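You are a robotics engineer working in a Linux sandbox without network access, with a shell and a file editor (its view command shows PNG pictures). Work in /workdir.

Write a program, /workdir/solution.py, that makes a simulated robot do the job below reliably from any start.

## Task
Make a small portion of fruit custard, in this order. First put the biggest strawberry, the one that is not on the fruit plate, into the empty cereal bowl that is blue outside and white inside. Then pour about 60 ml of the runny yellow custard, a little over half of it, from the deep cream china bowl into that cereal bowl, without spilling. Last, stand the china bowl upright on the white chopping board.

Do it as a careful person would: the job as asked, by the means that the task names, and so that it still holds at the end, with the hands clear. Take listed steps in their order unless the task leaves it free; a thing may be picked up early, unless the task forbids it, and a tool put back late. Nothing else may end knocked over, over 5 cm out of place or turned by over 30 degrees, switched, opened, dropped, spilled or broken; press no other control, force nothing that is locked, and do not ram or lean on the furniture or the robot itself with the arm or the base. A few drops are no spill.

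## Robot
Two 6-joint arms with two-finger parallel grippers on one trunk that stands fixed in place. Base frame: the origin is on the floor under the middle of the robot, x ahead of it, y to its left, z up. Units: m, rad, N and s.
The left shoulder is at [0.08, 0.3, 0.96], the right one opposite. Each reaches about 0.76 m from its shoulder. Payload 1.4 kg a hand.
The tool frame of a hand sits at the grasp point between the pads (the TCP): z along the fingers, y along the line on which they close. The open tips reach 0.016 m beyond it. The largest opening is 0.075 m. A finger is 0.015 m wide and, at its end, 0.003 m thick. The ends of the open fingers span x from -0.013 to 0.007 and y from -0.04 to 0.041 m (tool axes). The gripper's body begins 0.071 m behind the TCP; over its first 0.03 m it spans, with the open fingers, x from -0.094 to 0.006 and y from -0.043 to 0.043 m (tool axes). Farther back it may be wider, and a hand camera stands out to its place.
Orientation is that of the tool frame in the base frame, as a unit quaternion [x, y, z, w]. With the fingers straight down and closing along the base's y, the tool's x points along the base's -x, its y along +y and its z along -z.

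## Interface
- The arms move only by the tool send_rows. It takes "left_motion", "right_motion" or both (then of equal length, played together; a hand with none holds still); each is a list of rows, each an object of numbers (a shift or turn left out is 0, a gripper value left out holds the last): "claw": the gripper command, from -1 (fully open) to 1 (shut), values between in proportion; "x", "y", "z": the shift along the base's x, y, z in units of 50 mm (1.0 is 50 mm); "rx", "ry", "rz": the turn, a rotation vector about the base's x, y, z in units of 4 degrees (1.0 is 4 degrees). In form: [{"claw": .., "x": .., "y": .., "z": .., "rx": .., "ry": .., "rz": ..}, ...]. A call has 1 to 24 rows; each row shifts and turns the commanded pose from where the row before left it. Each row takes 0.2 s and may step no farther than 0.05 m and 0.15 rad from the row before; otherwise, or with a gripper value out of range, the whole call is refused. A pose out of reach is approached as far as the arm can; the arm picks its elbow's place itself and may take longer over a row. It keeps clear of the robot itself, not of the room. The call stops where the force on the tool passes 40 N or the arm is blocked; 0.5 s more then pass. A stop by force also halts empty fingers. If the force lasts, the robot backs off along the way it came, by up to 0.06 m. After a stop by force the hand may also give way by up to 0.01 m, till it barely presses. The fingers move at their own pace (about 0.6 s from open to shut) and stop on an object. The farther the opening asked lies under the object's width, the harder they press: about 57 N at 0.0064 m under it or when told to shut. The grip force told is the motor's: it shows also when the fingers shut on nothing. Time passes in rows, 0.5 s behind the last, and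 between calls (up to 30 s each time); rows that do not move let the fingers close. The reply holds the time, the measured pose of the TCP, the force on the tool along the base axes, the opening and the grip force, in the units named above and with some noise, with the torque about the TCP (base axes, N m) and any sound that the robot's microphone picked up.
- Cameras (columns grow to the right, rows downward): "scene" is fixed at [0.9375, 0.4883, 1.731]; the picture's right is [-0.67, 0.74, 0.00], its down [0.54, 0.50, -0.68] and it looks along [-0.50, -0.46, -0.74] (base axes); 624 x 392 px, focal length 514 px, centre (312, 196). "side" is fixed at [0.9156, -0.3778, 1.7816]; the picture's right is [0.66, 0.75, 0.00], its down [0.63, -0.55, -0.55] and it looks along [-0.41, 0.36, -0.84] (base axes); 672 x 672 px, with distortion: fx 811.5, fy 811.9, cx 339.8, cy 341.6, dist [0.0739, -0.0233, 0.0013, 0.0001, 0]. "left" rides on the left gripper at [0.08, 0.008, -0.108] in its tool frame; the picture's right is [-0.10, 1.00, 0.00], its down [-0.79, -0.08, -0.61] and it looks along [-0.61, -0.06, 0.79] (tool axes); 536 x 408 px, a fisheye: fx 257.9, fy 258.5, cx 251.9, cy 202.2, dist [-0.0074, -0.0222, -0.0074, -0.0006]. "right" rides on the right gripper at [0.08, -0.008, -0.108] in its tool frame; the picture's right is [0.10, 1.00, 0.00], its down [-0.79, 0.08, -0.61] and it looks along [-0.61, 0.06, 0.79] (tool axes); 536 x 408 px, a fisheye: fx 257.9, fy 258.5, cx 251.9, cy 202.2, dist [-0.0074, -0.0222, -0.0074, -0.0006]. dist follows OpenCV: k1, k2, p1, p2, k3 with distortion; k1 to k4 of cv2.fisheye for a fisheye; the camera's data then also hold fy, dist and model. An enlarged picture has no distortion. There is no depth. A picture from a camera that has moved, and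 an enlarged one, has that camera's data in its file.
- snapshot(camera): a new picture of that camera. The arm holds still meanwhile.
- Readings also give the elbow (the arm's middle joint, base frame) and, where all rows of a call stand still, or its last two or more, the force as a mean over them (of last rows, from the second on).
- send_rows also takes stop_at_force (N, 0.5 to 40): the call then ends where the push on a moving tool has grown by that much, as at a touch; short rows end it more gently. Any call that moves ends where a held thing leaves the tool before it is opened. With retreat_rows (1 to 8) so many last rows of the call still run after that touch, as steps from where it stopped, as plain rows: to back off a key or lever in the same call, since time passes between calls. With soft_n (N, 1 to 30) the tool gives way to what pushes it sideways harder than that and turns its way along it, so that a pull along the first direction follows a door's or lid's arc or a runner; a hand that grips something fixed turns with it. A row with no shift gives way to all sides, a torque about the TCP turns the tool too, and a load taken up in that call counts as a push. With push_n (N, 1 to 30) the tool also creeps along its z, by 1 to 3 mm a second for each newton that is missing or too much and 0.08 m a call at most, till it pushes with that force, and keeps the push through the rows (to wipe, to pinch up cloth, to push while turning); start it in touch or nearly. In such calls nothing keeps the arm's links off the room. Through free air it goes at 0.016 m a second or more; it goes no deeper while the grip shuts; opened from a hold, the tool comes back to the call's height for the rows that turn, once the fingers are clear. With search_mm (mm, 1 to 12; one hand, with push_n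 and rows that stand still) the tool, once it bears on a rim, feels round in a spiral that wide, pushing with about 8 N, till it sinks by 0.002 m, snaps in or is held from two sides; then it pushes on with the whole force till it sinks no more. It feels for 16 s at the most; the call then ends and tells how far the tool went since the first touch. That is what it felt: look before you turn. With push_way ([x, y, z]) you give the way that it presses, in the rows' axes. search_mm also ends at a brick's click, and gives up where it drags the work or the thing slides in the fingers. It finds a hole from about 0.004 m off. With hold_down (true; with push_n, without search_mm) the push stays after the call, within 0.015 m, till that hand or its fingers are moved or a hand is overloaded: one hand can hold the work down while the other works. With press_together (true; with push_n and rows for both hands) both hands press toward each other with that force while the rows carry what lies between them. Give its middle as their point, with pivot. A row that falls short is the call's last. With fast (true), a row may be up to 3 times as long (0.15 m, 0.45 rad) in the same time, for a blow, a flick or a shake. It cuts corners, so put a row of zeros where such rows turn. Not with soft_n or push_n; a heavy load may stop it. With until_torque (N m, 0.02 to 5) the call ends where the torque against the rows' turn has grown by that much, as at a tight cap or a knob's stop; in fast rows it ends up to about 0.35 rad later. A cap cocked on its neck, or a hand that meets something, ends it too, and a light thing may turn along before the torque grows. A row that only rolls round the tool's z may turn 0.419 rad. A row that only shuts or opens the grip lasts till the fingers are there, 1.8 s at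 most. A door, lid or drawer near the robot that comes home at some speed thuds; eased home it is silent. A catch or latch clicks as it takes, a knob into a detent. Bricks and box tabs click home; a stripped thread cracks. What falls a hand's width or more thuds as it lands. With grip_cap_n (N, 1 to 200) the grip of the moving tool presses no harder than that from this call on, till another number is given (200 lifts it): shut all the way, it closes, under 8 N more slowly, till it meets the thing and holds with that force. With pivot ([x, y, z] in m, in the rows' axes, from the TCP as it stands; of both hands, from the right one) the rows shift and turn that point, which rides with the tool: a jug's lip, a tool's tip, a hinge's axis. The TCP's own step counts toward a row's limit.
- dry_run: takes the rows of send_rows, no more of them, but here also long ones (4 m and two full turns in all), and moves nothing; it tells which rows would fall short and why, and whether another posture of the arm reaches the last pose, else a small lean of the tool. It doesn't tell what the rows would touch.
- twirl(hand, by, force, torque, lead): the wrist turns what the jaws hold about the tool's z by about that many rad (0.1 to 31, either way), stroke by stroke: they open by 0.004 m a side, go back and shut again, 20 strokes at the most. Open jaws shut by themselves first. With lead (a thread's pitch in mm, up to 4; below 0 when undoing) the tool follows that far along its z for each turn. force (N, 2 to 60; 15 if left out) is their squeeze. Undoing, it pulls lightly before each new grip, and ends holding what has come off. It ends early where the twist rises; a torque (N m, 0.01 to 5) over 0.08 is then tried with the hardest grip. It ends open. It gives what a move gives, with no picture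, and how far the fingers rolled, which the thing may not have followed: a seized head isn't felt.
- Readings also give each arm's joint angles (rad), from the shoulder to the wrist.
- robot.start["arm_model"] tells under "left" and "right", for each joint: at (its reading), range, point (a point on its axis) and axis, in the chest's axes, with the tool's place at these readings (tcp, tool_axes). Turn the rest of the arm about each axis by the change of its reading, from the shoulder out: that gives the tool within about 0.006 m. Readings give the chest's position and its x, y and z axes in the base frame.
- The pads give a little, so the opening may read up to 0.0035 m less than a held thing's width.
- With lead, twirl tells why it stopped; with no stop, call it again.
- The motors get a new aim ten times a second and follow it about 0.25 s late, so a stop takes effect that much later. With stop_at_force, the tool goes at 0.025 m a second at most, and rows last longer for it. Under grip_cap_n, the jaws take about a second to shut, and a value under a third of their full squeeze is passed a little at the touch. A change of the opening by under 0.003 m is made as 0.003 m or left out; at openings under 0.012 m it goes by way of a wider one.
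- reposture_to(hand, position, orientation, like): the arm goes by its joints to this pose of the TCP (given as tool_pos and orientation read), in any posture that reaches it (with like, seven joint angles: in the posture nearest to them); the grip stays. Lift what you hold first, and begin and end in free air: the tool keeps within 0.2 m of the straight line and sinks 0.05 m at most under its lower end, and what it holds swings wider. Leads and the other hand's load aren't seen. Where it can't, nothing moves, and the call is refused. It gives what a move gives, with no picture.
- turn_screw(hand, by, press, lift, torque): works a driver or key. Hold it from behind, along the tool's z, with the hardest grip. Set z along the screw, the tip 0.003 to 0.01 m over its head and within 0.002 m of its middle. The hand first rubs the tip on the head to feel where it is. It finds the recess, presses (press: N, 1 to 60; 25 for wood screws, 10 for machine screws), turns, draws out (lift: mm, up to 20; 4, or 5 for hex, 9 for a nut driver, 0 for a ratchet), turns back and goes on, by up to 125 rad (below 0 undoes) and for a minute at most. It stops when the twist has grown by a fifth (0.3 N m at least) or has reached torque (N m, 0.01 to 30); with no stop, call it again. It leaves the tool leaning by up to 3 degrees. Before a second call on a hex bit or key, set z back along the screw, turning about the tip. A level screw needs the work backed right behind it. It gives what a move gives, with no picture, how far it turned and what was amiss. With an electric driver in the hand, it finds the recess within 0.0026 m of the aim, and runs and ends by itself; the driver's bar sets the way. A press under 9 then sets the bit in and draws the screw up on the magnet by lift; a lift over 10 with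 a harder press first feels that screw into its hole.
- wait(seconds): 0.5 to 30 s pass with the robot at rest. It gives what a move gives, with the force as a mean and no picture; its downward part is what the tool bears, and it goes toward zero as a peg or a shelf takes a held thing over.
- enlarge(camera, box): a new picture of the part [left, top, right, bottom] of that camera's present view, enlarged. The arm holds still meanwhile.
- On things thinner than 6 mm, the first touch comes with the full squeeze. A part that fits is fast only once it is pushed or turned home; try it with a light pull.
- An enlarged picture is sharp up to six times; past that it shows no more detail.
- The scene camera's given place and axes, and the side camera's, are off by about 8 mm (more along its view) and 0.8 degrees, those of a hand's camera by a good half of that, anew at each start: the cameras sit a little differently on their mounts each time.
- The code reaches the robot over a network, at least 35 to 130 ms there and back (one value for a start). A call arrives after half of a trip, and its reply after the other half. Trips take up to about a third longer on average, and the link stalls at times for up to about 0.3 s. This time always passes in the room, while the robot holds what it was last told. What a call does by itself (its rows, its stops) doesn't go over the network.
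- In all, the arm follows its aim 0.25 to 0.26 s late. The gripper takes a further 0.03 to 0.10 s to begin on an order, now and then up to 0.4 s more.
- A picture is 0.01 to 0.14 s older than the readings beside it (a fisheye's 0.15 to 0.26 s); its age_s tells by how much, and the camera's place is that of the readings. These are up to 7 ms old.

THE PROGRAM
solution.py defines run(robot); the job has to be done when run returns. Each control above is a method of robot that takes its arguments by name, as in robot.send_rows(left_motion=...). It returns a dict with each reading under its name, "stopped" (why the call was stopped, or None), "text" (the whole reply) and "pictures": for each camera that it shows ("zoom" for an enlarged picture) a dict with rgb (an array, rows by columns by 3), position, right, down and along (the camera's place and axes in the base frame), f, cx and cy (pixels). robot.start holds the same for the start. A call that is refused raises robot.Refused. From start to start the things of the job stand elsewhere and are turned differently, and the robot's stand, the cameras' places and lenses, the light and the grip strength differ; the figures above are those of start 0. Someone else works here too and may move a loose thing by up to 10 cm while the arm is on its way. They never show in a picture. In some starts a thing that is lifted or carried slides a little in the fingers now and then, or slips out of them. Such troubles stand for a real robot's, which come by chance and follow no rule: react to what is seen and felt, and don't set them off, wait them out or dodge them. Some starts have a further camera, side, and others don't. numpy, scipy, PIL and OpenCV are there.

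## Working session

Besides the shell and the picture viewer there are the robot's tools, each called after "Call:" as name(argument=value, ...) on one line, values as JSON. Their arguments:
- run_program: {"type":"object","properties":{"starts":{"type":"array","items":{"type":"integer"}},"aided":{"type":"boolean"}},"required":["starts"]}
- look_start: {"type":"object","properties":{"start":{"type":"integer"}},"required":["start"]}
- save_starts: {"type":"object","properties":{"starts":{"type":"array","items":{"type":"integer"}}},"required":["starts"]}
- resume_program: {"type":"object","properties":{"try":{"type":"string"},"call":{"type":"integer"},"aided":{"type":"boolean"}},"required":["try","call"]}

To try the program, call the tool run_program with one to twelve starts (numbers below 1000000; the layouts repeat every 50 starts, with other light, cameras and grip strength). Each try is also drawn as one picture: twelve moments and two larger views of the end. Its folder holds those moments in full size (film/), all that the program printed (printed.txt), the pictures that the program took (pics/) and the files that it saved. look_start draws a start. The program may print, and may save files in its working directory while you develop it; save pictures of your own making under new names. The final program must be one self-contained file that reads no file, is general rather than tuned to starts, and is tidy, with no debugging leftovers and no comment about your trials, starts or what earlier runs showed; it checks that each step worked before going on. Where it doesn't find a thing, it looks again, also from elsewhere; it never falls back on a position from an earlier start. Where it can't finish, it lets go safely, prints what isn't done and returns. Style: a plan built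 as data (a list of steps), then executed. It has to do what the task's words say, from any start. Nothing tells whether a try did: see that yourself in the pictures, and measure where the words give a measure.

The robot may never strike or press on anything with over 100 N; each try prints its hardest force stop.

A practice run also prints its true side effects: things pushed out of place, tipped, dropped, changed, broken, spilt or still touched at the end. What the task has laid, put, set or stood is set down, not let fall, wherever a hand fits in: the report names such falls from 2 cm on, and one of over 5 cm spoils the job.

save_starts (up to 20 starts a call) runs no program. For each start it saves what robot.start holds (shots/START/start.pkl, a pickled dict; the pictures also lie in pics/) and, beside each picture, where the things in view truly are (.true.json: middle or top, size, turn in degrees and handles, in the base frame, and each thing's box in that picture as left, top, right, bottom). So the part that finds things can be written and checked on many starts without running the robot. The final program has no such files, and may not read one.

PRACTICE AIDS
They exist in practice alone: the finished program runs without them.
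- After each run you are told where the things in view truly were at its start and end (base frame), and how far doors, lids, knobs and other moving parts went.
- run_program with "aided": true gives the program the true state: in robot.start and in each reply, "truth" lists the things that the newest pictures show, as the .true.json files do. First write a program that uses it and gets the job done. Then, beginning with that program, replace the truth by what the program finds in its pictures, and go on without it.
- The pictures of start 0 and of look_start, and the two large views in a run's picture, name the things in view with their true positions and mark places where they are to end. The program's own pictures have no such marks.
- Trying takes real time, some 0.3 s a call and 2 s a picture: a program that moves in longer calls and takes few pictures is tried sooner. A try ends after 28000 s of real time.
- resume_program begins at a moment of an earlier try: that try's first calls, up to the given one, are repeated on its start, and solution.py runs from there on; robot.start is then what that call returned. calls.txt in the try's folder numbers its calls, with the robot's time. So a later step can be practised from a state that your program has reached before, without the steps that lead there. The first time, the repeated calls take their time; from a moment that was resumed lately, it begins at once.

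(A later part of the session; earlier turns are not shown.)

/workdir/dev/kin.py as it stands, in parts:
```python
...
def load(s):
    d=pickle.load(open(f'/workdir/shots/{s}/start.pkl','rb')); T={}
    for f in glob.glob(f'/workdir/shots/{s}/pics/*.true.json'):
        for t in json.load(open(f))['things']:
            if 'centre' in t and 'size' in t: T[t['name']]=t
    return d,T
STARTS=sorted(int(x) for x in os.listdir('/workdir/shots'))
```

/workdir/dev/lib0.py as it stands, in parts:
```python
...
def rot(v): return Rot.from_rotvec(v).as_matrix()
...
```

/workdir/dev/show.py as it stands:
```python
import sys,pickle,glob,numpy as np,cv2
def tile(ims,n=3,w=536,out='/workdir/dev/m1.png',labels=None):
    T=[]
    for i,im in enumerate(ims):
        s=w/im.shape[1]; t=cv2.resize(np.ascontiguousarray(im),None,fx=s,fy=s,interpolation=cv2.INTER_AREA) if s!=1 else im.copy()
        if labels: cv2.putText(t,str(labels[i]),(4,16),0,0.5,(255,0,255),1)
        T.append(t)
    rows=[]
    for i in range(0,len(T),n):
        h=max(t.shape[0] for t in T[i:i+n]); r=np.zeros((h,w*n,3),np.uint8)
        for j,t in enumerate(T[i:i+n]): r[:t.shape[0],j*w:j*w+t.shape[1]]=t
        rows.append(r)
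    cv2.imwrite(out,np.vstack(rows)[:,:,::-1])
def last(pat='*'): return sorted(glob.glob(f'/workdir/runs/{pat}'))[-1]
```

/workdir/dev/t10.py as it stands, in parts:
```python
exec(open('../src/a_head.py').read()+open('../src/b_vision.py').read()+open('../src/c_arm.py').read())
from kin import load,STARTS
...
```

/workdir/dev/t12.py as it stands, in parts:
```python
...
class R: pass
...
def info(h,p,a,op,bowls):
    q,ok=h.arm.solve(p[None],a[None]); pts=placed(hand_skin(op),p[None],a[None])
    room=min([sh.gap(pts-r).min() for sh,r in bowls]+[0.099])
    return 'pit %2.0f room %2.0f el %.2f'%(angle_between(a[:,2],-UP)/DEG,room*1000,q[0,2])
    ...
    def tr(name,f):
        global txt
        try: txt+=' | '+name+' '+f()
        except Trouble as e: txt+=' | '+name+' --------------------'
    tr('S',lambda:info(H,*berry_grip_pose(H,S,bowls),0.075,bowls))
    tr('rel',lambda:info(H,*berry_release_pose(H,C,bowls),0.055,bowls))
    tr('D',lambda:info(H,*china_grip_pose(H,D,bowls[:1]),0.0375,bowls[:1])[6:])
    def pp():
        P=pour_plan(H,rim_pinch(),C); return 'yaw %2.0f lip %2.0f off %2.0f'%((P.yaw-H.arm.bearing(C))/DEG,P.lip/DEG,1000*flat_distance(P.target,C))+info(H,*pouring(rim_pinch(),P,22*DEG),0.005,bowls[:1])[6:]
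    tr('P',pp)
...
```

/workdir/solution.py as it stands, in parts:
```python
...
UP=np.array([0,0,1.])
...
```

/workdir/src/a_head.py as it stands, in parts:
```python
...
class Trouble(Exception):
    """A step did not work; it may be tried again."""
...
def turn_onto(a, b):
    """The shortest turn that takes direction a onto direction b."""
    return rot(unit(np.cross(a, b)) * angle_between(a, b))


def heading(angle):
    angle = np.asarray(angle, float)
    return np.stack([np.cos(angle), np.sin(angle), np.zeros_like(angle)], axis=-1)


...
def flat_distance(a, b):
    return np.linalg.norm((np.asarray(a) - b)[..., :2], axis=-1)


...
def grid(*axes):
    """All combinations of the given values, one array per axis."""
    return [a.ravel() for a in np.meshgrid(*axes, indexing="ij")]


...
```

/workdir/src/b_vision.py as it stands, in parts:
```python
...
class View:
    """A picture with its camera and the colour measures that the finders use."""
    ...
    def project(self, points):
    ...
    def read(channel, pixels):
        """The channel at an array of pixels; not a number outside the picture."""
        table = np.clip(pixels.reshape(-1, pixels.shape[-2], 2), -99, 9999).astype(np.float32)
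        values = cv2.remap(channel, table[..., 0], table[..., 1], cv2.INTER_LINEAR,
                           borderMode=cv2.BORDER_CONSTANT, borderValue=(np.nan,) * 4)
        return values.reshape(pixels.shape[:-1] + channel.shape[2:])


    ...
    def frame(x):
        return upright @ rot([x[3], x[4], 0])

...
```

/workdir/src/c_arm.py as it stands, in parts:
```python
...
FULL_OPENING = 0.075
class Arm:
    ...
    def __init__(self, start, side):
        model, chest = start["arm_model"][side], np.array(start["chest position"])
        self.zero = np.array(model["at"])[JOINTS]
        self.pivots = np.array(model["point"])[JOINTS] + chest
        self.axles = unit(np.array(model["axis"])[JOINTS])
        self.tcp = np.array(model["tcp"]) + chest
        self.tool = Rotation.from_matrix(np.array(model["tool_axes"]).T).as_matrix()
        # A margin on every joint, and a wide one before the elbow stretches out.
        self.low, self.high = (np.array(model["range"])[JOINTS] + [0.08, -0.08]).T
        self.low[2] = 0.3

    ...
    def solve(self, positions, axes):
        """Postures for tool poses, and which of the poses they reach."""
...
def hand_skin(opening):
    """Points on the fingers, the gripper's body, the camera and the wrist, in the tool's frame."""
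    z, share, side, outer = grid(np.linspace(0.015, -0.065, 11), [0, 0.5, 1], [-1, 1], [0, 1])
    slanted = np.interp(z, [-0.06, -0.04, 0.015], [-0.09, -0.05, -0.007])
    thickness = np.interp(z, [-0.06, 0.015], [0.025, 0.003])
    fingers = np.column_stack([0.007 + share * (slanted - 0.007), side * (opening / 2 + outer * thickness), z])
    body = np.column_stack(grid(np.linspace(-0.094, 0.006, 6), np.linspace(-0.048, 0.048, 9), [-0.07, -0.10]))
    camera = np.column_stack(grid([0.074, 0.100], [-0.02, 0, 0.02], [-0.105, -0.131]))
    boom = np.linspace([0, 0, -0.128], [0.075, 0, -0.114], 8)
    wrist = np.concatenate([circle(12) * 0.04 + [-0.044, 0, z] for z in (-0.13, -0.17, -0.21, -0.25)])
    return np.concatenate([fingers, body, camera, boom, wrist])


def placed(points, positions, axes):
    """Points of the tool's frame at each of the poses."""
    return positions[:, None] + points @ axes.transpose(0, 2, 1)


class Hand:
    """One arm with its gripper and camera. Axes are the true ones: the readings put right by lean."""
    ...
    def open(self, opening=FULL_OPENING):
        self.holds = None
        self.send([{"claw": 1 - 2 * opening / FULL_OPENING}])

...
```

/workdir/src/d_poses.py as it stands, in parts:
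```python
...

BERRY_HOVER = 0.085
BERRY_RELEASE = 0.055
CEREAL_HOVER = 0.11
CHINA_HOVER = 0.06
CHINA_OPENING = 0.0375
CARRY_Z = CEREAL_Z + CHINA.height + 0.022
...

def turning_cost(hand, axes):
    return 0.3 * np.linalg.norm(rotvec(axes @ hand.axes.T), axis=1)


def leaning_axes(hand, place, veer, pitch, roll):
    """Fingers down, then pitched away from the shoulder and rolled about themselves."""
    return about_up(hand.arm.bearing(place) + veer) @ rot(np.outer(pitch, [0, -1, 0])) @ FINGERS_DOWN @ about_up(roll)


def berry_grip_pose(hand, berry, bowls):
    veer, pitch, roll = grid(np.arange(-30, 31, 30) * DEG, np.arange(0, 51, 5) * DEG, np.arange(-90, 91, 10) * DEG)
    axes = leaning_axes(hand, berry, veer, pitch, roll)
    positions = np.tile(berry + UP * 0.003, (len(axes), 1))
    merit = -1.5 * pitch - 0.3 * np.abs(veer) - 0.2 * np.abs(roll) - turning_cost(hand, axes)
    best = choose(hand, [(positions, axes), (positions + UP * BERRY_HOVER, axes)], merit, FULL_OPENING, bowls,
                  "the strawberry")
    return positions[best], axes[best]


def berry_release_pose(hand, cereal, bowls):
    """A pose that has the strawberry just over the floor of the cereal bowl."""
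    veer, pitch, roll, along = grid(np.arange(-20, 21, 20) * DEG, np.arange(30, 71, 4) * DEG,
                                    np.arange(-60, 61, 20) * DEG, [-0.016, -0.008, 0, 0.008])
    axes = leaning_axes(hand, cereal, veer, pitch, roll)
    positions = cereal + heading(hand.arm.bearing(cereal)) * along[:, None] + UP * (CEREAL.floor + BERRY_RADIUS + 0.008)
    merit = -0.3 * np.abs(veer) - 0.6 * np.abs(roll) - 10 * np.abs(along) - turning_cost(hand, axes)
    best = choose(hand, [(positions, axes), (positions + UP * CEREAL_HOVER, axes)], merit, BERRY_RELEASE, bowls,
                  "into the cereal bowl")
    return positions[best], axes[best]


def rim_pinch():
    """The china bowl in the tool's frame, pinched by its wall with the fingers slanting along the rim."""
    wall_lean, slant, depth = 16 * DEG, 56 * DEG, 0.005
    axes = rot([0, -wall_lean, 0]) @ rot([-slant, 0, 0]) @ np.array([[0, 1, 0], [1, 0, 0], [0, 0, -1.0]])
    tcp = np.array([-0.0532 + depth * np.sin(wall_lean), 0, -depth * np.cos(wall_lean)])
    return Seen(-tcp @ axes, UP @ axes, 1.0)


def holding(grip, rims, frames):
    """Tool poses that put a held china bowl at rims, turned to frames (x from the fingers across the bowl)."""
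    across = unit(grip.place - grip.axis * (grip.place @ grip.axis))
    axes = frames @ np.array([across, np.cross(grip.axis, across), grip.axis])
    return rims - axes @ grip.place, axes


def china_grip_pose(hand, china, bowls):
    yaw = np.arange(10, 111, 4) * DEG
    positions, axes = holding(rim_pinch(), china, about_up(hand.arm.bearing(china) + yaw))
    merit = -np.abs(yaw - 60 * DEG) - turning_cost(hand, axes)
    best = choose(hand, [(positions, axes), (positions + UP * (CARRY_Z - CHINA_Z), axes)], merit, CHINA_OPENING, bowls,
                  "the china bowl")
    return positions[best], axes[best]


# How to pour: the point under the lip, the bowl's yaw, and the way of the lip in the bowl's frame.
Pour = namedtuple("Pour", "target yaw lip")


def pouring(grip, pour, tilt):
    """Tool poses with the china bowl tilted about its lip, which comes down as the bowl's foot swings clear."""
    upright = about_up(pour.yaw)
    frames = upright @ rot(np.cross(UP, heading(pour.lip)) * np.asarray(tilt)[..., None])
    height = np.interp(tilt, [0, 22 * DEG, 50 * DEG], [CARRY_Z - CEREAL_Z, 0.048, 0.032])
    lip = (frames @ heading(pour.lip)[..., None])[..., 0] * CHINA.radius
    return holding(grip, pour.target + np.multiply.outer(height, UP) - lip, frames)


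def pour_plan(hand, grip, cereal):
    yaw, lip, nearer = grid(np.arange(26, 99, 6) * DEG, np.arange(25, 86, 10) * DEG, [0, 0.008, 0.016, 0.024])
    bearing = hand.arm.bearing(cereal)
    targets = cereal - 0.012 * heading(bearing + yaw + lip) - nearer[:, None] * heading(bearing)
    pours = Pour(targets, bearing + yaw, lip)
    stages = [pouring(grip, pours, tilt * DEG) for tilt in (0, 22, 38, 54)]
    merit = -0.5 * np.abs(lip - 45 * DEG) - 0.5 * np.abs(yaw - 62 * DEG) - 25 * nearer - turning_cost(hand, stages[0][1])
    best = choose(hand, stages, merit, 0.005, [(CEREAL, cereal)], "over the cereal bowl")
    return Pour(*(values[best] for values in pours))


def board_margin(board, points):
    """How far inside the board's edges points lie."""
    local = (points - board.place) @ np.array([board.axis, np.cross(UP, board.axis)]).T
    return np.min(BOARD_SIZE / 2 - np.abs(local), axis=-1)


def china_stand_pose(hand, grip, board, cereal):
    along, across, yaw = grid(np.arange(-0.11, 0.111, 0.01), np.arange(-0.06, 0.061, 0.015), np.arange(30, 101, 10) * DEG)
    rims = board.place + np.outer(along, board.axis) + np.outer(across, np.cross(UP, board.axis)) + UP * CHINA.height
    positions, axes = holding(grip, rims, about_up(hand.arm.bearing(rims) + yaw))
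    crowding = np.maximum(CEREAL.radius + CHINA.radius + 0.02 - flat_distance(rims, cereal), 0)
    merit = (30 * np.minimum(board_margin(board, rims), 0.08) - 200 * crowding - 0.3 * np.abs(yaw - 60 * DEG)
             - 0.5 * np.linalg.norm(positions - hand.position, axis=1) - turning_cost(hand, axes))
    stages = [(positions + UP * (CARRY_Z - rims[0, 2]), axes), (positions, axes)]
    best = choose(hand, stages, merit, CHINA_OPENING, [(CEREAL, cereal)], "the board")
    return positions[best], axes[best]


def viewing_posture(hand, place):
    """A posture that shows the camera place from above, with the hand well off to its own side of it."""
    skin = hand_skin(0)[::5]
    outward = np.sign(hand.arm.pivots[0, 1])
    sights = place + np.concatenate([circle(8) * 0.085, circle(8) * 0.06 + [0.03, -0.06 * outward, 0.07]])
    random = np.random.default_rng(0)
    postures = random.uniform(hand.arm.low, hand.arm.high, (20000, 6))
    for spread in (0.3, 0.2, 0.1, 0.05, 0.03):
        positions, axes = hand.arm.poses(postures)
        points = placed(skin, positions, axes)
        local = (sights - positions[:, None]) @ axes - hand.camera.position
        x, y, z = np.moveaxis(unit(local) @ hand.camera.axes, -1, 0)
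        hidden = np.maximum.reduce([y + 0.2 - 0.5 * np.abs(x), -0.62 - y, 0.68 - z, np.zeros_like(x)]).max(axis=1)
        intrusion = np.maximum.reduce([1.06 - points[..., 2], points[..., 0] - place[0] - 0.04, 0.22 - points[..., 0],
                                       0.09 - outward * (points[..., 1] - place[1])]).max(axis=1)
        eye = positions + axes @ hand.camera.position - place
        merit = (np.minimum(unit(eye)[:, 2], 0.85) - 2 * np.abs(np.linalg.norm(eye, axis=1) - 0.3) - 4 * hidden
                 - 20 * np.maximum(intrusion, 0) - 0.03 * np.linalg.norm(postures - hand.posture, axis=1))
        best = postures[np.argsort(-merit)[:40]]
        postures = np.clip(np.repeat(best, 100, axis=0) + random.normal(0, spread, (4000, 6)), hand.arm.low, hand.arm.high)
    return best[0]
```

```bash
cd /workdir/dev; cat > t13.py <<'EOF'
import glob
exec(''.join(open(f).read() for f in sorted(glob.glob('../src/[a-d]*.py'))))
from kin import load,STARTS
for s in STARTS:
    d,T=load(s); c=lambda n:np.array(T[n]['centre'])
    print(s,*['%s L %.2f R %.2f (%.2f %.2f) |'%(n[:6],*[flat_distance(c(n),sh) for sh in SHOULDERS],*c(n)[:2]) for n in ('big strawberry','cereal bowl','deep china bowl','chopping board')])
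for tilt in (0,10,15,20,25,30,35,40,50):
    P=(CHINA.skin-[0.055,0,0])@rot([0,tilt*DEG,0]).T
    print(tilt,[next(round(h,3) for h in np.arange(0,0.1,0.001)[::-1] if h==0 or CEREAL.gap(P+[-sh,off,h]).min()<0.015) for sh,off in ((0.012,0),(0,0),(0.012,0.03),(0,0.03))])
EOF
python t13.py
```

```text
0 big st L 0.63 R 0.44 (0.51 -0.17) | cereal L 0.68 R 0.61 (0.65 -0.07) | deep c L 0.79 R 0.48 (0.56 -0.33) | choppi L 0.49 R 0.77 (0.57 0.30) |
1 big st L 0.54 R 0.44 (0.46 -0.09) | cereal L 0.70 R 0.56 (0.62 -0.15) | deep c L 0.84 R 0.50 (0.57 -0.38) | choppi L 0.42 R 0.61 (0.48 0.17) |
2 big st L 0.57 R 0.56 (0.56 -0.01) | cereal L 0.71 R 0.68 (0.71 -0.03) | deep c L 0.72 R 0.48 (0.56 -0.24) | choppi L 0.54 R 0.76 (0.61 0.23) |
3 big st L 0.46 R 0.46 (0.43 -0.01) | cereal L 0.63 R 0.59 (0.61 -0.04) | deep c L 0.78 R 0.47 (0.55 -0.32) | choppi L 0.40 R 0.73 (0.48 0.31) |
4 big st L 0.46 R 0.45 (0.42 -0.01) | cereal L 0.68 R 0.53 (0.59 -0.14) | deep c L 0.76 R 0.42 (0.49 -0.33) | choppi L 0.42 R 0.67 (0.49 0.23) |
5 big st L 0.59 R 0.40 (0.46 -0.15) | cereal L 0.65 R 0.55 (0.59 -0.10) | deep c L 0.81 R 0.48 (0.55 -0.36) | choppi L 0.45 R 0.69 (0.52 0.23) |
6 big st L 0.47 R 0.50 (0.46 0.03) | cereal L 0.67 R 0.64 (0.66 -0.04) | deep c L 0.75 R 0.50 (0.58 -0.26) | choppi L 0.48 R 0.80 (0.55 0.35) |
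7 big st L 0.56 R 0.41 (0.45 -0.13) | cereal L 0.63 R 0.58 (0.60 -0.05) | deep c L 0.72 R 0.46 (0.54 -0.26) | choppi L 0.41 R 0.66 (0.48 0.22) |
8 big st L 0.50 R 0.40 (0.41 -0.07) | cereal L 0.68 R 0.58 (0.62 -0.10) | deep c L 0.77 R 0.48 (0.56 -0.30) | choppi L 0.44 R 0.67 (0.51 0.22) |
9 big st L 0.61 R 0.47 (0.51 -0.13) | cereal L 0.72 R 0.65 (0.69 -0.08) | deep c L 0.86 R 0.55 (0.62 -0.37) | choppi L 0.53 R 0.78 (0.61 0.28) |
10 big st L 0.62 R 0.40 (0.47 -0.18) | cereal L 0.72 R 0.58 (0.64 -0.14) | deep c L 0.76 R 0.45 (0.53 -0.31) | choppi L 0.51 R 0.63 (0.56 0.11) |
11 big st L 0.48 R 0.49 (0.46 0.01) | cereal L 0.70 R 0.72 (0.72 0.02) | deep c L 0.74 R 0.54 (0.61 -0.21) | choppi L 0.50 R 0.77 (0.58 0.28) |
12 big st L 0.58 R 0.37 (0.43 -0.17) | cereal L 0.66 R 0.55 (0.60 -0.11) | deep c L 0.85 R 0.47 (0.54 -0.41) | choppi L 0.42 R 0.69 (0.50 0.25) |
13 big st L 0.56 R 0.53 (0.53 -0.03) | cereal L 0.71 R 0.63 (0.67 -0.09) | deep c L 0.79 R 0.51 (0.59 -0.31) | choppi L 0.49 R 0.73 (0.56 0.24) |
14 big st L 0.51 R 0.47 (0.47 -0.03) | cereal L 0.65 R 0.57 (0.60 -0.09) | deep c L 0.80 R 0.47 (0.54 -0.35) | choppi L 0.46 R 0.66 (0.53 0.18) |
15 big st L 0.46 R 0.53 (0.47 0.06) | cereal L 0.65 R 0.68 (0.67 0.03) | deep c L 0.76 R 0.50 (0.58 -0.27) | choppi L 0.50 R 0.77 (0.58 0.29) |
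16 big st L 0.46 R 0.44 (0.41 -0.02) | cereal L 0.64 R 0.59 (0.62 -0.05) | deep c L 0.69 R 0.38 (0.46 -0.28) | choppi L 0.42 R 0.71 (0.50 0.27) |
17 big st L 0.60 R 0.40 (0.46 -0.16) | cereal L 0.65 R 0.58 (0.61 -0.07) | deep c L 0.81 R 0.50 (0.58 -0.34) | choppi L 0.46 R 0.60 (0.51 0.13) |
18 big st L 0.46 R 0.54 (0.48 0.07) | cereal L 0.60 R 0.60 (0.60 0.00) | deep c L 0.74 R 0.47 (0.55 -0.27) | choppi L 0.49 R 0.77 (0.57 0.29) |
19 big st L 0.52 R 0.44 (0.45 -0.06) | cereal L 0.70 R 0.63 (0.67 -0.08) | deep c L 0.81 R 0.45 (0.53 -0.37) | choppi L 0.48 R 0.71 (0.55 0.22) |
20 big st L 0.52 R 0.52 (0.51 0.01) | cereal L 0.66 R 0.60 (0.63 -0.07) | deep c L 0.76 R 0.48 (0.56 -0.28) | choppi L 0.48 R 0.75 (0.56 0.28) |
21 big st L 0.57 R 0.40 (0.44 -0.14) | cereal L 0.65 R 0.57 (0.61 -0.07) | deep c L 0.76 R 0.46 (0.54 -0.30) | choppi L 0.42 R 0.68 (0.49 0.24) |
22 big st L 0.58 R 0.38 (0.43 -0.16) | cereal L 0.65 R 0.55 (0.59 -0.10) | deep c L 0.72 R 0.43 (0.51 -0.28) | choppi L 0.44 R 0.61 (0.50 0.15) |
23 big st L 0.50 R 0.45 (0.45 -0.04) | cereal L 0.63 R 0.63 (0.63 -0.01) | deep c L 0.78 R 0.43 (0.51 -0.34) | choppi L 0.46 R 0.75 (0.54 0.29) |
24 big st L 0.58 R 0.39 (0.44 -0.15) | cereal L 0.61 R 0.55 (0.57 -0.06) | deep c L 0.70 R 0.43 (0.50 -0.25) | choppi L 0.42 R 0.72 (0.50 0.29) |
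25 big st L 0.66 R 0.53 (0.58 -0.14) | cereal L 0.67 R 0.69 (0.69 0.02) | deep c L 0.62 R 0.37 (0.44 -0.20) | choppi L 0.42 R 0.78 (0.49 0.36) |
26 big st L 0.58 R 0.56 (0.56 -0.03) | cereal L 0.68 R 0.68 (0.69 0.01) | deep c L 0.67 R 0.49 (0.55 -0.18) | choppi L 0.54 R 0.80 (0.62 0.28) |
27 big st L 0.47 R 0.45 (0.43 -0.02) | cereal L 0.65 R 0.55 (0.59 -0.10) | deep c L 0.72 R 0.44 (0.52 -0.27) | choppi L 0.41 R 0.65 (0.48 0.21) |
28 big st L 0.53 R 0.38 (0.41 -0.12) | cereal L 0.63 R 0.59 (0.61 -0.04) | deep c L 0.70 R 0.37 (0.45 -0.29) | choppi L 0.42 R 0.71 (0.50 0.28) |
29 big st L 0.51 R 0.37 (0.40 -0.10) | cereal L 0.55 R 0.51 (0.52 -0.04) | deep c L 0.62 R 0.35 (0.42 -0.22) | choppi L 0.38 R 0.65 (0.46 0.23) |
30 big st L 0.50 R 0.43 (0.43 -0.06) | cereal L 0.65 R 0.54 (0.59 -0.10) | deep c L 0.84 R 0.48 (0.56 -0.39) | choppi L 0.46 R 0.63 (0.52 0.16) |
31 big st L 0.51 R 0.39 (0.41 -0.09) | cereal L 0.58 R 0.51 (0.54 -0.06) | deep c L 0.73 R 0.37 (0.45 -0.32) | choppi L 0.37 R 0.64 (0.44 0.23) |
33 big st L 0.50 R 0.48 (0.47 -0.02) | cereal L 0.66 R 0.57 (0.61 -0.09) | deep c L 0.71 R 0.43 (0.51 -0.26) | choppi L 0.44 R 0.68 (0.51 0.23) |
34 big st L 0.57 R 0.55 (0.55 -0.02) | cereal L 0.65 R 0.49 (0.55 -0.15) | deep c L 0.75 R 0.45 (0.53 -0.30) | choppi L 0.43 R 0.71 (0.51 0.26) |
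35 big st L 0.50 R 0.41 (0.42 -0.07) | cereal L 0.63 R 0.59 (0.61 -0.04) | deep c L 0.66 R 0.37 (0.45 -0.25) | choppi L 0.44 R 0.68 (0.51 0.22) |
36 big st L 0.54 R 0.45 (0.47 -0.07) | cereal L 0.65 R 0.55 (0.59 -0.10) | deep c L 0.68 R 0.39 (0.47 -0.26) | choppi L 0.46 R 0.66 (0.53 0.18) |
37 big st L 0.48 R 0.56 (0.50 0.07) | cereal L 0.63 R 0.57 (0.60 -0.06) | deep c L 0.68 R 0.38 (0.45 -0.27) | choppi L 0.43 R 0.78 (0.51 0.35) |
38 big st L 0.50 R 0.50 (0.48 0.00) | cereal L 0.68 R 0.55 (0.61 -0.13) | deep c L 0.74 R 0.42 (0.50 -0.31) | choppi L 0.43 R 0.75 (0.51 0.32) |
39 big st L 0.62 R 0.44 (0.50 -0.15) | cereal L 0.73 R 0.70 (0.73 -0.04) | deep c L 0.73 R 0.43 (0.51 -0.29) | choppi L 0.49 R 0.73 (0.57 0.24) |
0 [np.float64(0.065), np.float64(0.065), np.float64(0.065), np.float64(0.065)]
10 [np.float64(0.056), np.float64(0.054), np.float64(0.059), np.float64(0.058)]
15 [np.float64(0.052), np.float64(0.049), np.float64(0.055), np.float64(0.054)]
20 [np.float64(0.048), np.float64(0.045), np.float64(0.052), np.float64(0.05)]
25 [np.float64(0.045), np.float64(0.04), np.float64(0.048), np.float64(0.046)]
30 [np.float64(0.041), np.float64(0.036), np.float64(0.044), np.float64(0.042)]
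35 [np.float64(0.037), np.float64(0.031), np.float64(0.04), np.float64(0.038)]
40 [np.float64(0.034), np.float64(0.027), np.float64(0.036), np.float64(0.033)]
50 [np.float64(0.025), np.float64(0.017), np.float64(0.027), np.float64(0.024)]
```

```bash
cd /workdir; python - <<'EOF'
p='src/d_poses.py'; s=open(p).read()
a=s.index('BERRY_HOVER ='); b=s.index('def turning_cost')
s=s[:a]+'''BERRY_OPENING = 0.055
CHINA_OPENING = 0.0375
BERRY_HOVER = 0.085
CHINA_HOVER = 0.07
CARRY_Z = CEREAL_Z + CHINA.height + 0.019


def about_up(angles):
    return rot(np.multiply.outer(angles, UP))


def over(hand, positions, height, straight=0.03):
    """Higher up, and beyond the straight part drawn back toward the shoulder, which keeps it in reach."""
    return positions + UP * height - 0.7 * max(height - straight, 0) * heading(hand.arm.bearing(positions))


def choose(hand, stages, merit, skin, bowls, what):
    """Index of the best candidate whose poses are in reach and clear of the bowls at every stage."""
    alive = np.arange(len(merit))
    room, elbow = np.full(len(merit), 0.018), np.full(len(merit), 0.9)
    for positions, axes in stages:
        postures, reached = hand.arm.solve(positions[alive], axes[alive] @ hand.lean.T)
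        alive, postures = alive[reached], postures[reached]
        points = placed(skin, positions[alive], axes[alive])
        gaps = [points[:, skin[:, 2] < -0.05, 2] - COUNTER_Z] + [shape.gap(points - rim) for shape, rim in bowls]
        room[alive] = np.minimum(room[alive], np.hstack(gaps).min(axis=1))
        elbow[alive] = np.minimum(elbow[alive], postures[:, 2])
        alive = alive[room[alive] > 0.005]
        if not len(alive):
            raise Trouble(f"the {hand.side} hand cannot reach {what}")
    return alive[np.argmax((merit + 100 * room + 1.5 * elbow)[alive])]


'''+s[b:]
s=s.replace('''merit, FULL_OPENING, bowls,
                  "the strawberry")''','''merit, hand_skin(FULL_OPENING),
                  bowls, "the strawberry")''')
a=s.index('def berry_release_pose'); b=s.index('def rim_pinch')
s=s[:a]+'''def berry_release_pose(hand, cereal, bowls):
    """A pose that has the strawberry just over the bottom of the cereal bowl."""
    veer, pitch, roll, nearer = grid(np.arange(-10, 11, 10) * DEG, np.arange(34, 71, 4) * DEG,
                                     np.arange(-90, 91, 18) * DEG, np.arange(0, 0.041, 0.008))
    axes = leaning_axes(hand, cereal, veer, pitch, roll)
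    bottom = CEREAL.floor + 0.85 * np.maximum(nearer - 0.026, 0)
    positions = cereal - np.outer(nearer, heading(hand.arm.bearing(cereal))) + np.outer(bottom + BERRY_RADIUS + 0.008, UP)
    merit = -0.3 * np.abs(veer) - 0.6 * np.abs(roll) - 0.5 * pitch - 15 * nearer - turning_cost(hand, axes)
    stages = [(over(hand, positions, height, 0), axes) for height in (0, 0.03, CEREAL_HOVER)]
    best = choose(hand, stages, merit, hand_skin(BERRY_OPENING), bowls, "into the cereal bowl")
    return positions[best], axes[best]


'''+s[b:]
s=s.replace("CHINA_HOVER = 0.07\n","CEREAL_HOVER = 0.11\nCHINA_HOVER = 0.07\n")
s=s.replace('''    best = choose(hand, [(positions, axes), (positions + UP * (CARRY_Z - CHINA_Z), axes)], merit, CHINA_OPENING, bowls,
                  "the china bowl")''','''    stages = [(over(hand, positions, height), axes) for height in (0, 0.03, CARRY_Z - china[2])]
    best = choose(hand, stages, merit, hand_skin(CHINA_OPENING), bowls, "the china bowl")''')
a=s.index('# How to pour'); b=s.index('def viewing_posture')
s=s[:a]+'''# How to pour: the point under the lip, the bowl's yaw, and the way of the lip in the bowl's frame.
Pour = namedtuple("Pour", "target yaw lip")


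def pouring(hand, grip, pour, tilt):
    """Tool poses with the china bowl tilted about its lip, which comes forward and down before it drips."""
    frames = about_up(pour.yaw) @ rot(np.cross(UP, heading(pour.lip)) * np.asarray(tilt)[..., None])
    height = np.interp(tilt, [0, 22 * DEG, 50 * DEG], [CARRY_Z - CEREAL_Z, 0.050, 0.031])
    back = np.interp(tilt, [0, 16 * DEG], [0.02, 0])[..., None] * heading(hand.arm.bearing(pour.target))
    lip = (frames @ heading(pour.lip)[..., None])[..., 0] * CHINA.radius
    return holding(grip, pour.target + np.multiply.outer(height, UP) - back - lip, frames)


def pour_plan(hand, grip, cereal):
    yaw, lip, nearer = grid(np.arange(32, 93, 6) * DEG, np.arange(5, 76, 10) * DEG, np.arange(0, 0.033, 0.008))
    bearing = hand.arm.bearing(cereal)
    targets = cereal - 0.012 * heading(bearing + yaw + lip) - np.outer(nearer, heading(bearing))
    pours = Pour(targets, bearing + yaw, lip)
    stages = [pouring(hand, grip, pours, tilt * DEG) for tilt in (16, 0, 35, 52)]
    merit = -0.5 * np.abs(lip - 45 * DEG) - 0.5 * np.abs(yaw - 62 * DEG) - 25 * nearer - turning_cost(hand, stages[1][1])
    best = choose(hand, stages, merit, hand_skin(0.005), [(CEREAL, cereal)], "over the cereal bowl")
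    return Pour(*(values[best] for values in pours))


def board_margin(board, points):
    """How far inside the board's edges points lie."""
    local = (points - board.place) @ np.array([board.axis, np.cross(UP, board.axis)]).T
    return np.min(BOARD_SIZE / 2 - np.abs(local), axis=-1)


def china_stand_pose(hand, grip, board, cereal):
    along, across, yaw = grid(np.arange(-0.11, 0.111, 0.01), np.arange(-0.06, 0.061, 0.01), np.arange(36, 85, 12) * DEG)
    rims = board.place + np.outer(along, board.axis) + np.outer(across, np.cross(UP, board.axis)) + UP * CHINA.height
    positions, axes = holding(grip, rims, about_up(hand.arm.bearing(rims) + yaw))
    merit = (40 * np.minimum(board_margin(board, rims), 0.08) - 0.3 * np.abs(yaw - 60 * DEG)
             - np.linalg.norm(positions - hand.position, axis=1) - turning_cost(hand, axes))
    stages = [(over(hand, positions, height), axes) for height in (0.03, 0, 0.055, CARRY_Z - rims[0, 2])]
    load = grip.place + CHINA.skin[::11] @ turn_onto(UP, grip.axis).T
    best = choose(hand, stages, merit, np.concatenate([hand_skin(CHINA_OPENING), load]), [(CEREAL, cereal)], "the board")
    return positions[best], axes[best]


'''+s[b:]
open(p,'w').write(s)
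p='src/c_arm.py'; s=open(p).read()
s=s.replace('self.low[2] = 0.3','self.low[2] = 0.42').replace("np.linspace(0.015, -0.065, 11)","np.linspace(0.007, -0.065, 10)")
open(p,'w').write(s)
p='dev/t12.py'; s=open(p).read()
s=s.replace("pouring(rim_pinch()","pouring(H,rim_pinch()").replace("    tr('rel',lambda:info(H,*berry_release_pose(H,C,bowls),0.055,bowls))","""    def rl():
        p,a=berry_release_pose(H,C,bowls); return info(H,p,a,0.055,bowls)+' off %2.0f roll %3.0f'%(1000*flat_distance(p,C),np.arcsin(a[2,1])/DEG)
    tr('rel',rl)""")
open(p,'w').write(s)
EOF
cd dev; python t12.py | cut -c1-4,30-250
```

```text
Seen 0.05113912, 0.00540399]), axis=array([-0.79692206,  0.27563736, -0.53753072]), support=1.0)
 0 | | rel pit 42 room  5 el 0.48 off  0 roll   0 | D  room 99 el 2.08 | P yaw 62 lip 45 off 12 room 49 el 1.23 | B mar 50 room 99 el 0.75 | V el 57 d 0.32 roll 2.0 4.0s
 1 | | rel pit 34 room 12 el 0.65 off  0 roll   0 | D  room 99 el 1.98 | P yaw 62 lip 45 off 12 room 49 el 1.51 | B mar 80 room 99 el 1.73 | V el 56 d 0.32 roll 1.9 6.2s
 2 | | rel -------------------- | D  room 99 el 2.06 | P yaw 50 lip 45 off 26 room 72 el 0.81 | B mar 60 room 52 el 0.85 | V el 45 d 0.34 roll 1.5 2.0s
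 3 | | rel pit 42 room  5 el 0.79 off  0 roll   0 | D  room 99 el 2.09 | P yaw 62 lip 45 off 12 room 49 el 1.34 | B mar 80 room 99 el 0.96 | V el 59 d 0.33 roll 1.9 4.1s
 4 | | rel pit 34 room 12 el 1.01 off  0 roll   0 | D  room 99 el 2.32 | P yaw 62 lip 45 off 12 room 49 el 1.66 | B mar 80 room 99 el 1.40 | V el 56 d 0.30 roll 2.0 5.1s
 5 | | rel pit 34 room 12 el 0.84 off  0 roll   0 | D  room 99 el 2.08 | P yaw 62 lip 45 off 12 room 49 el 1.58 | B mar 80 room 92 el 1.26 | V el 59 d 0.32 roll 2.0 4.8s
 6 | | rel -------------------- | D  room 99 el 1.96 | P yaw 56 lip 45 off 12 room 49 el 1.03 | B -------------------- | V el 58 d 0.32 roll 2.0 3.0s
 7 | | rel pit 38 room  9 el 0.75 off  0 roll   0 | D  room 99 el 2.16 | P yaw 62 lip 45 off 12 room 49 el 1.44 | B mar 80 room 74 el 1.46 | V el 62 d 0.33 roll 1.9 5.5s
 8 | | rel pit 38 room  9 el 0.72 off  0 roll   0 | D  room 99 el 2.07 | P yaw 62 lip 45 off 12 room 49 el 1.42 | B mar 80 room 99 el 1.38 | V el 57 d 0.33 roll 1.9 5.4s
 9 | | rel -------------------- | D  room 99 el 1.73 | P yaw 50 lip 45 off 12 room 49 el 0.90 | B mar 50 room 99 el 0.83 | V el 54 d 0.35 roll 2.0 3.0s
10 | | rel pit 42 room  5 el 0.90 off  0 roll   0 | D  room 99 el 2.18 | P yaw 62 lip 45 off 12 room 49 el 1.40 | B mar 80 room 49 el 1.60 | V el 55 d 0.32 roll 2.0 6.3s
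11 | | rel -------------------- | D  room 99 el 1.78 | P -------------------- | B mar 50 room 92 el 0.89 | V el 51 d 0.35 roll 1.8 1.7s
12 | | rel pit 34 room 12 el 0.85 off  0 roll   0 | D  room 99 el 2.10 | P yaw 62 lip 45 off 12 room 49 el 1.58 | B mar 80 room 99 el 1.29 | V el 58 d 0.33 roll 1.9 4.9s
13 | | rel -------------------- | D  room 99 el 1.94 | P yaw 56 lip 45 off 12 room 49 el 1.08 | B mar 80 room 99 el 0.94 | V el 59 d 0.34 roll 2.0 3.5s
14 | | rel pit 38 room  9 el 0.89 off  0 roll   0 | D  room 99 el 2.12 | P yaw 62 lip 45 off 12 room 49 el 1.50 | B mar 80 room 76 el 1.52 | V el 55 d 0.33 roll 1.8 5.0s
15 | | rel -------------------- | D  room 99 el 1.97 | P yaw 50 lip 45 off 19 room 64 el 0.79 | B mar 60 room 61 el 0.77 | V el 56 d 0.32 roll 1.8 2.2s
16 | | rel pit 42 room  5 el 0.77 off  0 roll   0 | D  room 99 el 2.46 | P yaw 62 lip 45 off 12 room 49 el 1.33 | B mar 80 room 99 el 1.11 | V el 62 d 0.33 roll 2.0 4.2s
17 | | rel pit 38 room  9 el 0.74 off  0 roll   0 | D  room 99 el 1.98 | P yaw 62 lip 45 off 12 room 49 el 1.43 | B mar 80 room 99 el 1.78 | V el 59 d 0.33 roll 1.8 5.7s
18 | | rel pit 42 room  5 el 0.62 off  0 roll   0 | D  room 99 el 2.09 | P yaw 62 lip 45 off 12 room 49 el 1.27 | B mar 70 room 55 el 0.74 | V el 60 d 0.31 roll 2.0 3.1s
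19 | | rel -------------------- | D  room 99 el 2.17 | P yaw 56 lip 45 off 12 room 49 el 1.10 | B mar 80 room 99 el 1.15 | V el 56 d 0.31 roll 1.9 4.0s
20 | | rel pit 42 room  5 el 0.69 off  0 roll   0 | D  room 99 el 2.04 | P yaw 62 lip 45 off 12 room 49 el 1.29 | B mar 60 room 86 el 0.85 | V el 60 d 0.31 roll 1.9 3.5s
21 | | rel pit 38 room  9 el 0.81 off  0 roll   0 | D  room 99 el 2.13 | P yaw 62 lip 45 off 12 room 49 el 1.46 | B mar 80 room 99 el 1.37 | V el 53 d 0.32 roll 1.7 4.9s
22 | | rel pit 34 room 12 el 0.84 off  0 roll   0 | D  room 99 el 2.27 | P yaw 62 lip 45 off 12 room 49 el 1.58 | B mar 80 room 51 el 1.73 | V el 59 d 0.32 roll 2.0 5.8s
23 | | rel -------------------- | D  room 99 el 2.25 | P yaw 62 lip 45 off 12 room 49 el 1.09 | B mar 80 room 97 el 0.82 | V el 63 d 0.31 roll 2.0 3.5s
24 | | rel pit 34 room 12 el 0.86 off  0 roll   0 | D  room 99 el 2.28 | P yaw 62 lip 45 off 12 room 49 el 1.59 | B mar 80 room 99 el 1.03 | V el 58 d 0.32 roll 1.8 4.8s
25 | | rel -------------------- | D  room 99 el 2.48 | P yaw 50 lip 45 off 33 room 79 el 0.84 | B mar 60 room 99 el 0.79 | V el 57 d 0.34 roll 2.0 1.9s
26 | | rel -------------------- | D  room 99 el 2.03 | P yaw 50 lip 45 off 26 room 72 el 0.81 | B mar 40 room 65 el 0.84 | V el 58 d 0.33 roll 2.0 1.8s
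27 | | rel pit 34 room 12 el 0.84 off  0 roll   0 | D  room 99 el 2.21 | P yaw 62 lip 45 off 12 room 49 el 1.58 | B mar 80 room 92 el 1.54 | V el 59 d 0.33 roll 2.0 5.8s
28 | | rel pit 42 room  5 el 0.80 off  0 roll   0 | D  room 99 el 2.49 | P yaw 62 lip 45 off 12 room 49 el 1.35 | B mar 80 room 99 el 1.04 | V el 59 d 0.33 roll 1.8 4.6s
29 | | rel pit 34 room 12 el 1.25 off  0 roll   0 | D  room 99 el 2.54 | P yaw 62 lip 45 off 12 room 49 el 1.80 | B mar 80 room 34 el 1.53 | V el 55 d 0.31 roll 2.0 5.5s
30 | | rel pit 34 room 12 el 0.94 off  0 roll   0 | D  room 99 el 2.04 | P yaw 62 lip 45 off 12 room 49 el 1.63 | B mar 80 room 49 el 1.64 | V el 59 d 0.34 roll 1.9 5.6s
31 | | rel pit 34 room 12 el 1.19 off  0 roll   0 | D  room 99 el 2.46 | P yaw 62 lip 45 off 12 room 49 el 1.77 | B mar 80 room 75 el 1.60 | V el 58 d 0.33 roll 1.9 5.8s
33 | | rel pit 38 room  9 el 0.84 off  0 roll   0 | D  room 99 el 2.25 | P yaw 62 lip 45 off 12 room 49 el 1.47 | B mar 80 room 99 el 1.38 | V el 59 d 0.32 roll 2.0 4.9s
34 | | rel pit 34 room 12 el 1.36 off  0 roll   0 | D  room 89 el 2.20 | P yaw 62 lip 45 off 12 room 49 el 1.87 | B mar 80 room 99 el 1.20 | V el 58 d 0.34 roll 1.8 4.1s
35 | | rel pit 42 room  5 el 0.82 off  0 roll   0 | D  room 99 el 2.46 | P yaw 62 lip 45 off 12 room 49 el 1.36 | B mar 80 room 79 el 1.43 | V el 57 d 0.32 roll 1.7 5.2s
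36 | | rel pit 34 room 12 el 0.84 off  0 roll   0 | D  room 99 el 2.40 | P yaw 62 lip 45 off 12 room 49 el 1.58 | B mar 80 room 58 el 1.48 | V el 59 d 0.32 roll 2.0 5.3s
37 | | rel pit 38 room  9 el 0.79 off  0 roll   0 | D  room 99 el 2.46 | P yaw 62 lip 45 off 12 room 49 el 1.45 | B mar 60 room 99 el 0.76 | V el 61 d 0.32 roll 1.9 3.6s
38 | | rel pit 34 room 12 el 0.80 off  0 roll   0 | D  room 99 el 2.29 | P yaw 62 lip 45 off 12 room 49 el 1.56 | B mar 70 room 99 el 0.76 | V el 57 d 0.32 roll 1.9 4.0s
39 | | rel -------------------- | D  room 99 el 2.27 | P yaw 50 lip 45 off 33 room 79 el 0.73 | B mar 80 room 99 el 1.00 | V el 46 d 0.34 roll -2.0 2.5s
```

```bash
cd /workdir/dev; cat > t14.py <<'EOF'
import glob,pickle
exec(''.join(open(f).read() for f in sorted(glob.glob('../src/[a-d]*.py'))))
from kin import load
from show import tile
d,T=load(0)
class R: pass
r=R(); r.start=d; H=Hand(r,'right',d)
Z=pickle.load(open('../runs/007_start0/zooms.pkl','rb')); o=Z[0]; v=View(o['right']); p,A=o['p'],o['R']; v.position=v.position+A@H.camera_offset
y,z=np.meshgrid(np.arange(-0.07,0.07,0.0002),np.arange(0.03,-0.10,-0.0002))
P=np.stack([0*y+0.007,y,z],-1); im=np.nan_to_num(v.read(o['right']['rgb'].astype(np.float32),v.project(p+P@A.T))); im=(255*(im/255)**0.5).astype(np.uint8)
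for k in range(0,700,50): im[:,k]=im[:,k]//2+[100,0,0]
for k in range(0,650,50): im[k]=im[k]//2+[100,0,0]
im[150]=[0,255,0]; im[:,350]=[0,255,0]
tile([im,(255*(Z[0]['side']['rgb']/255)**0.6).astype(np.uint8),(255*(Z[0]['scene']['rgb']/255)**0.6).astype(np.uint8),(255*(Z[4]['scene']['rgb']/255)**0.6).astype(np.uint8)],n=2,w=700)
EOF
python t14.py
```

```text
(no output)
```

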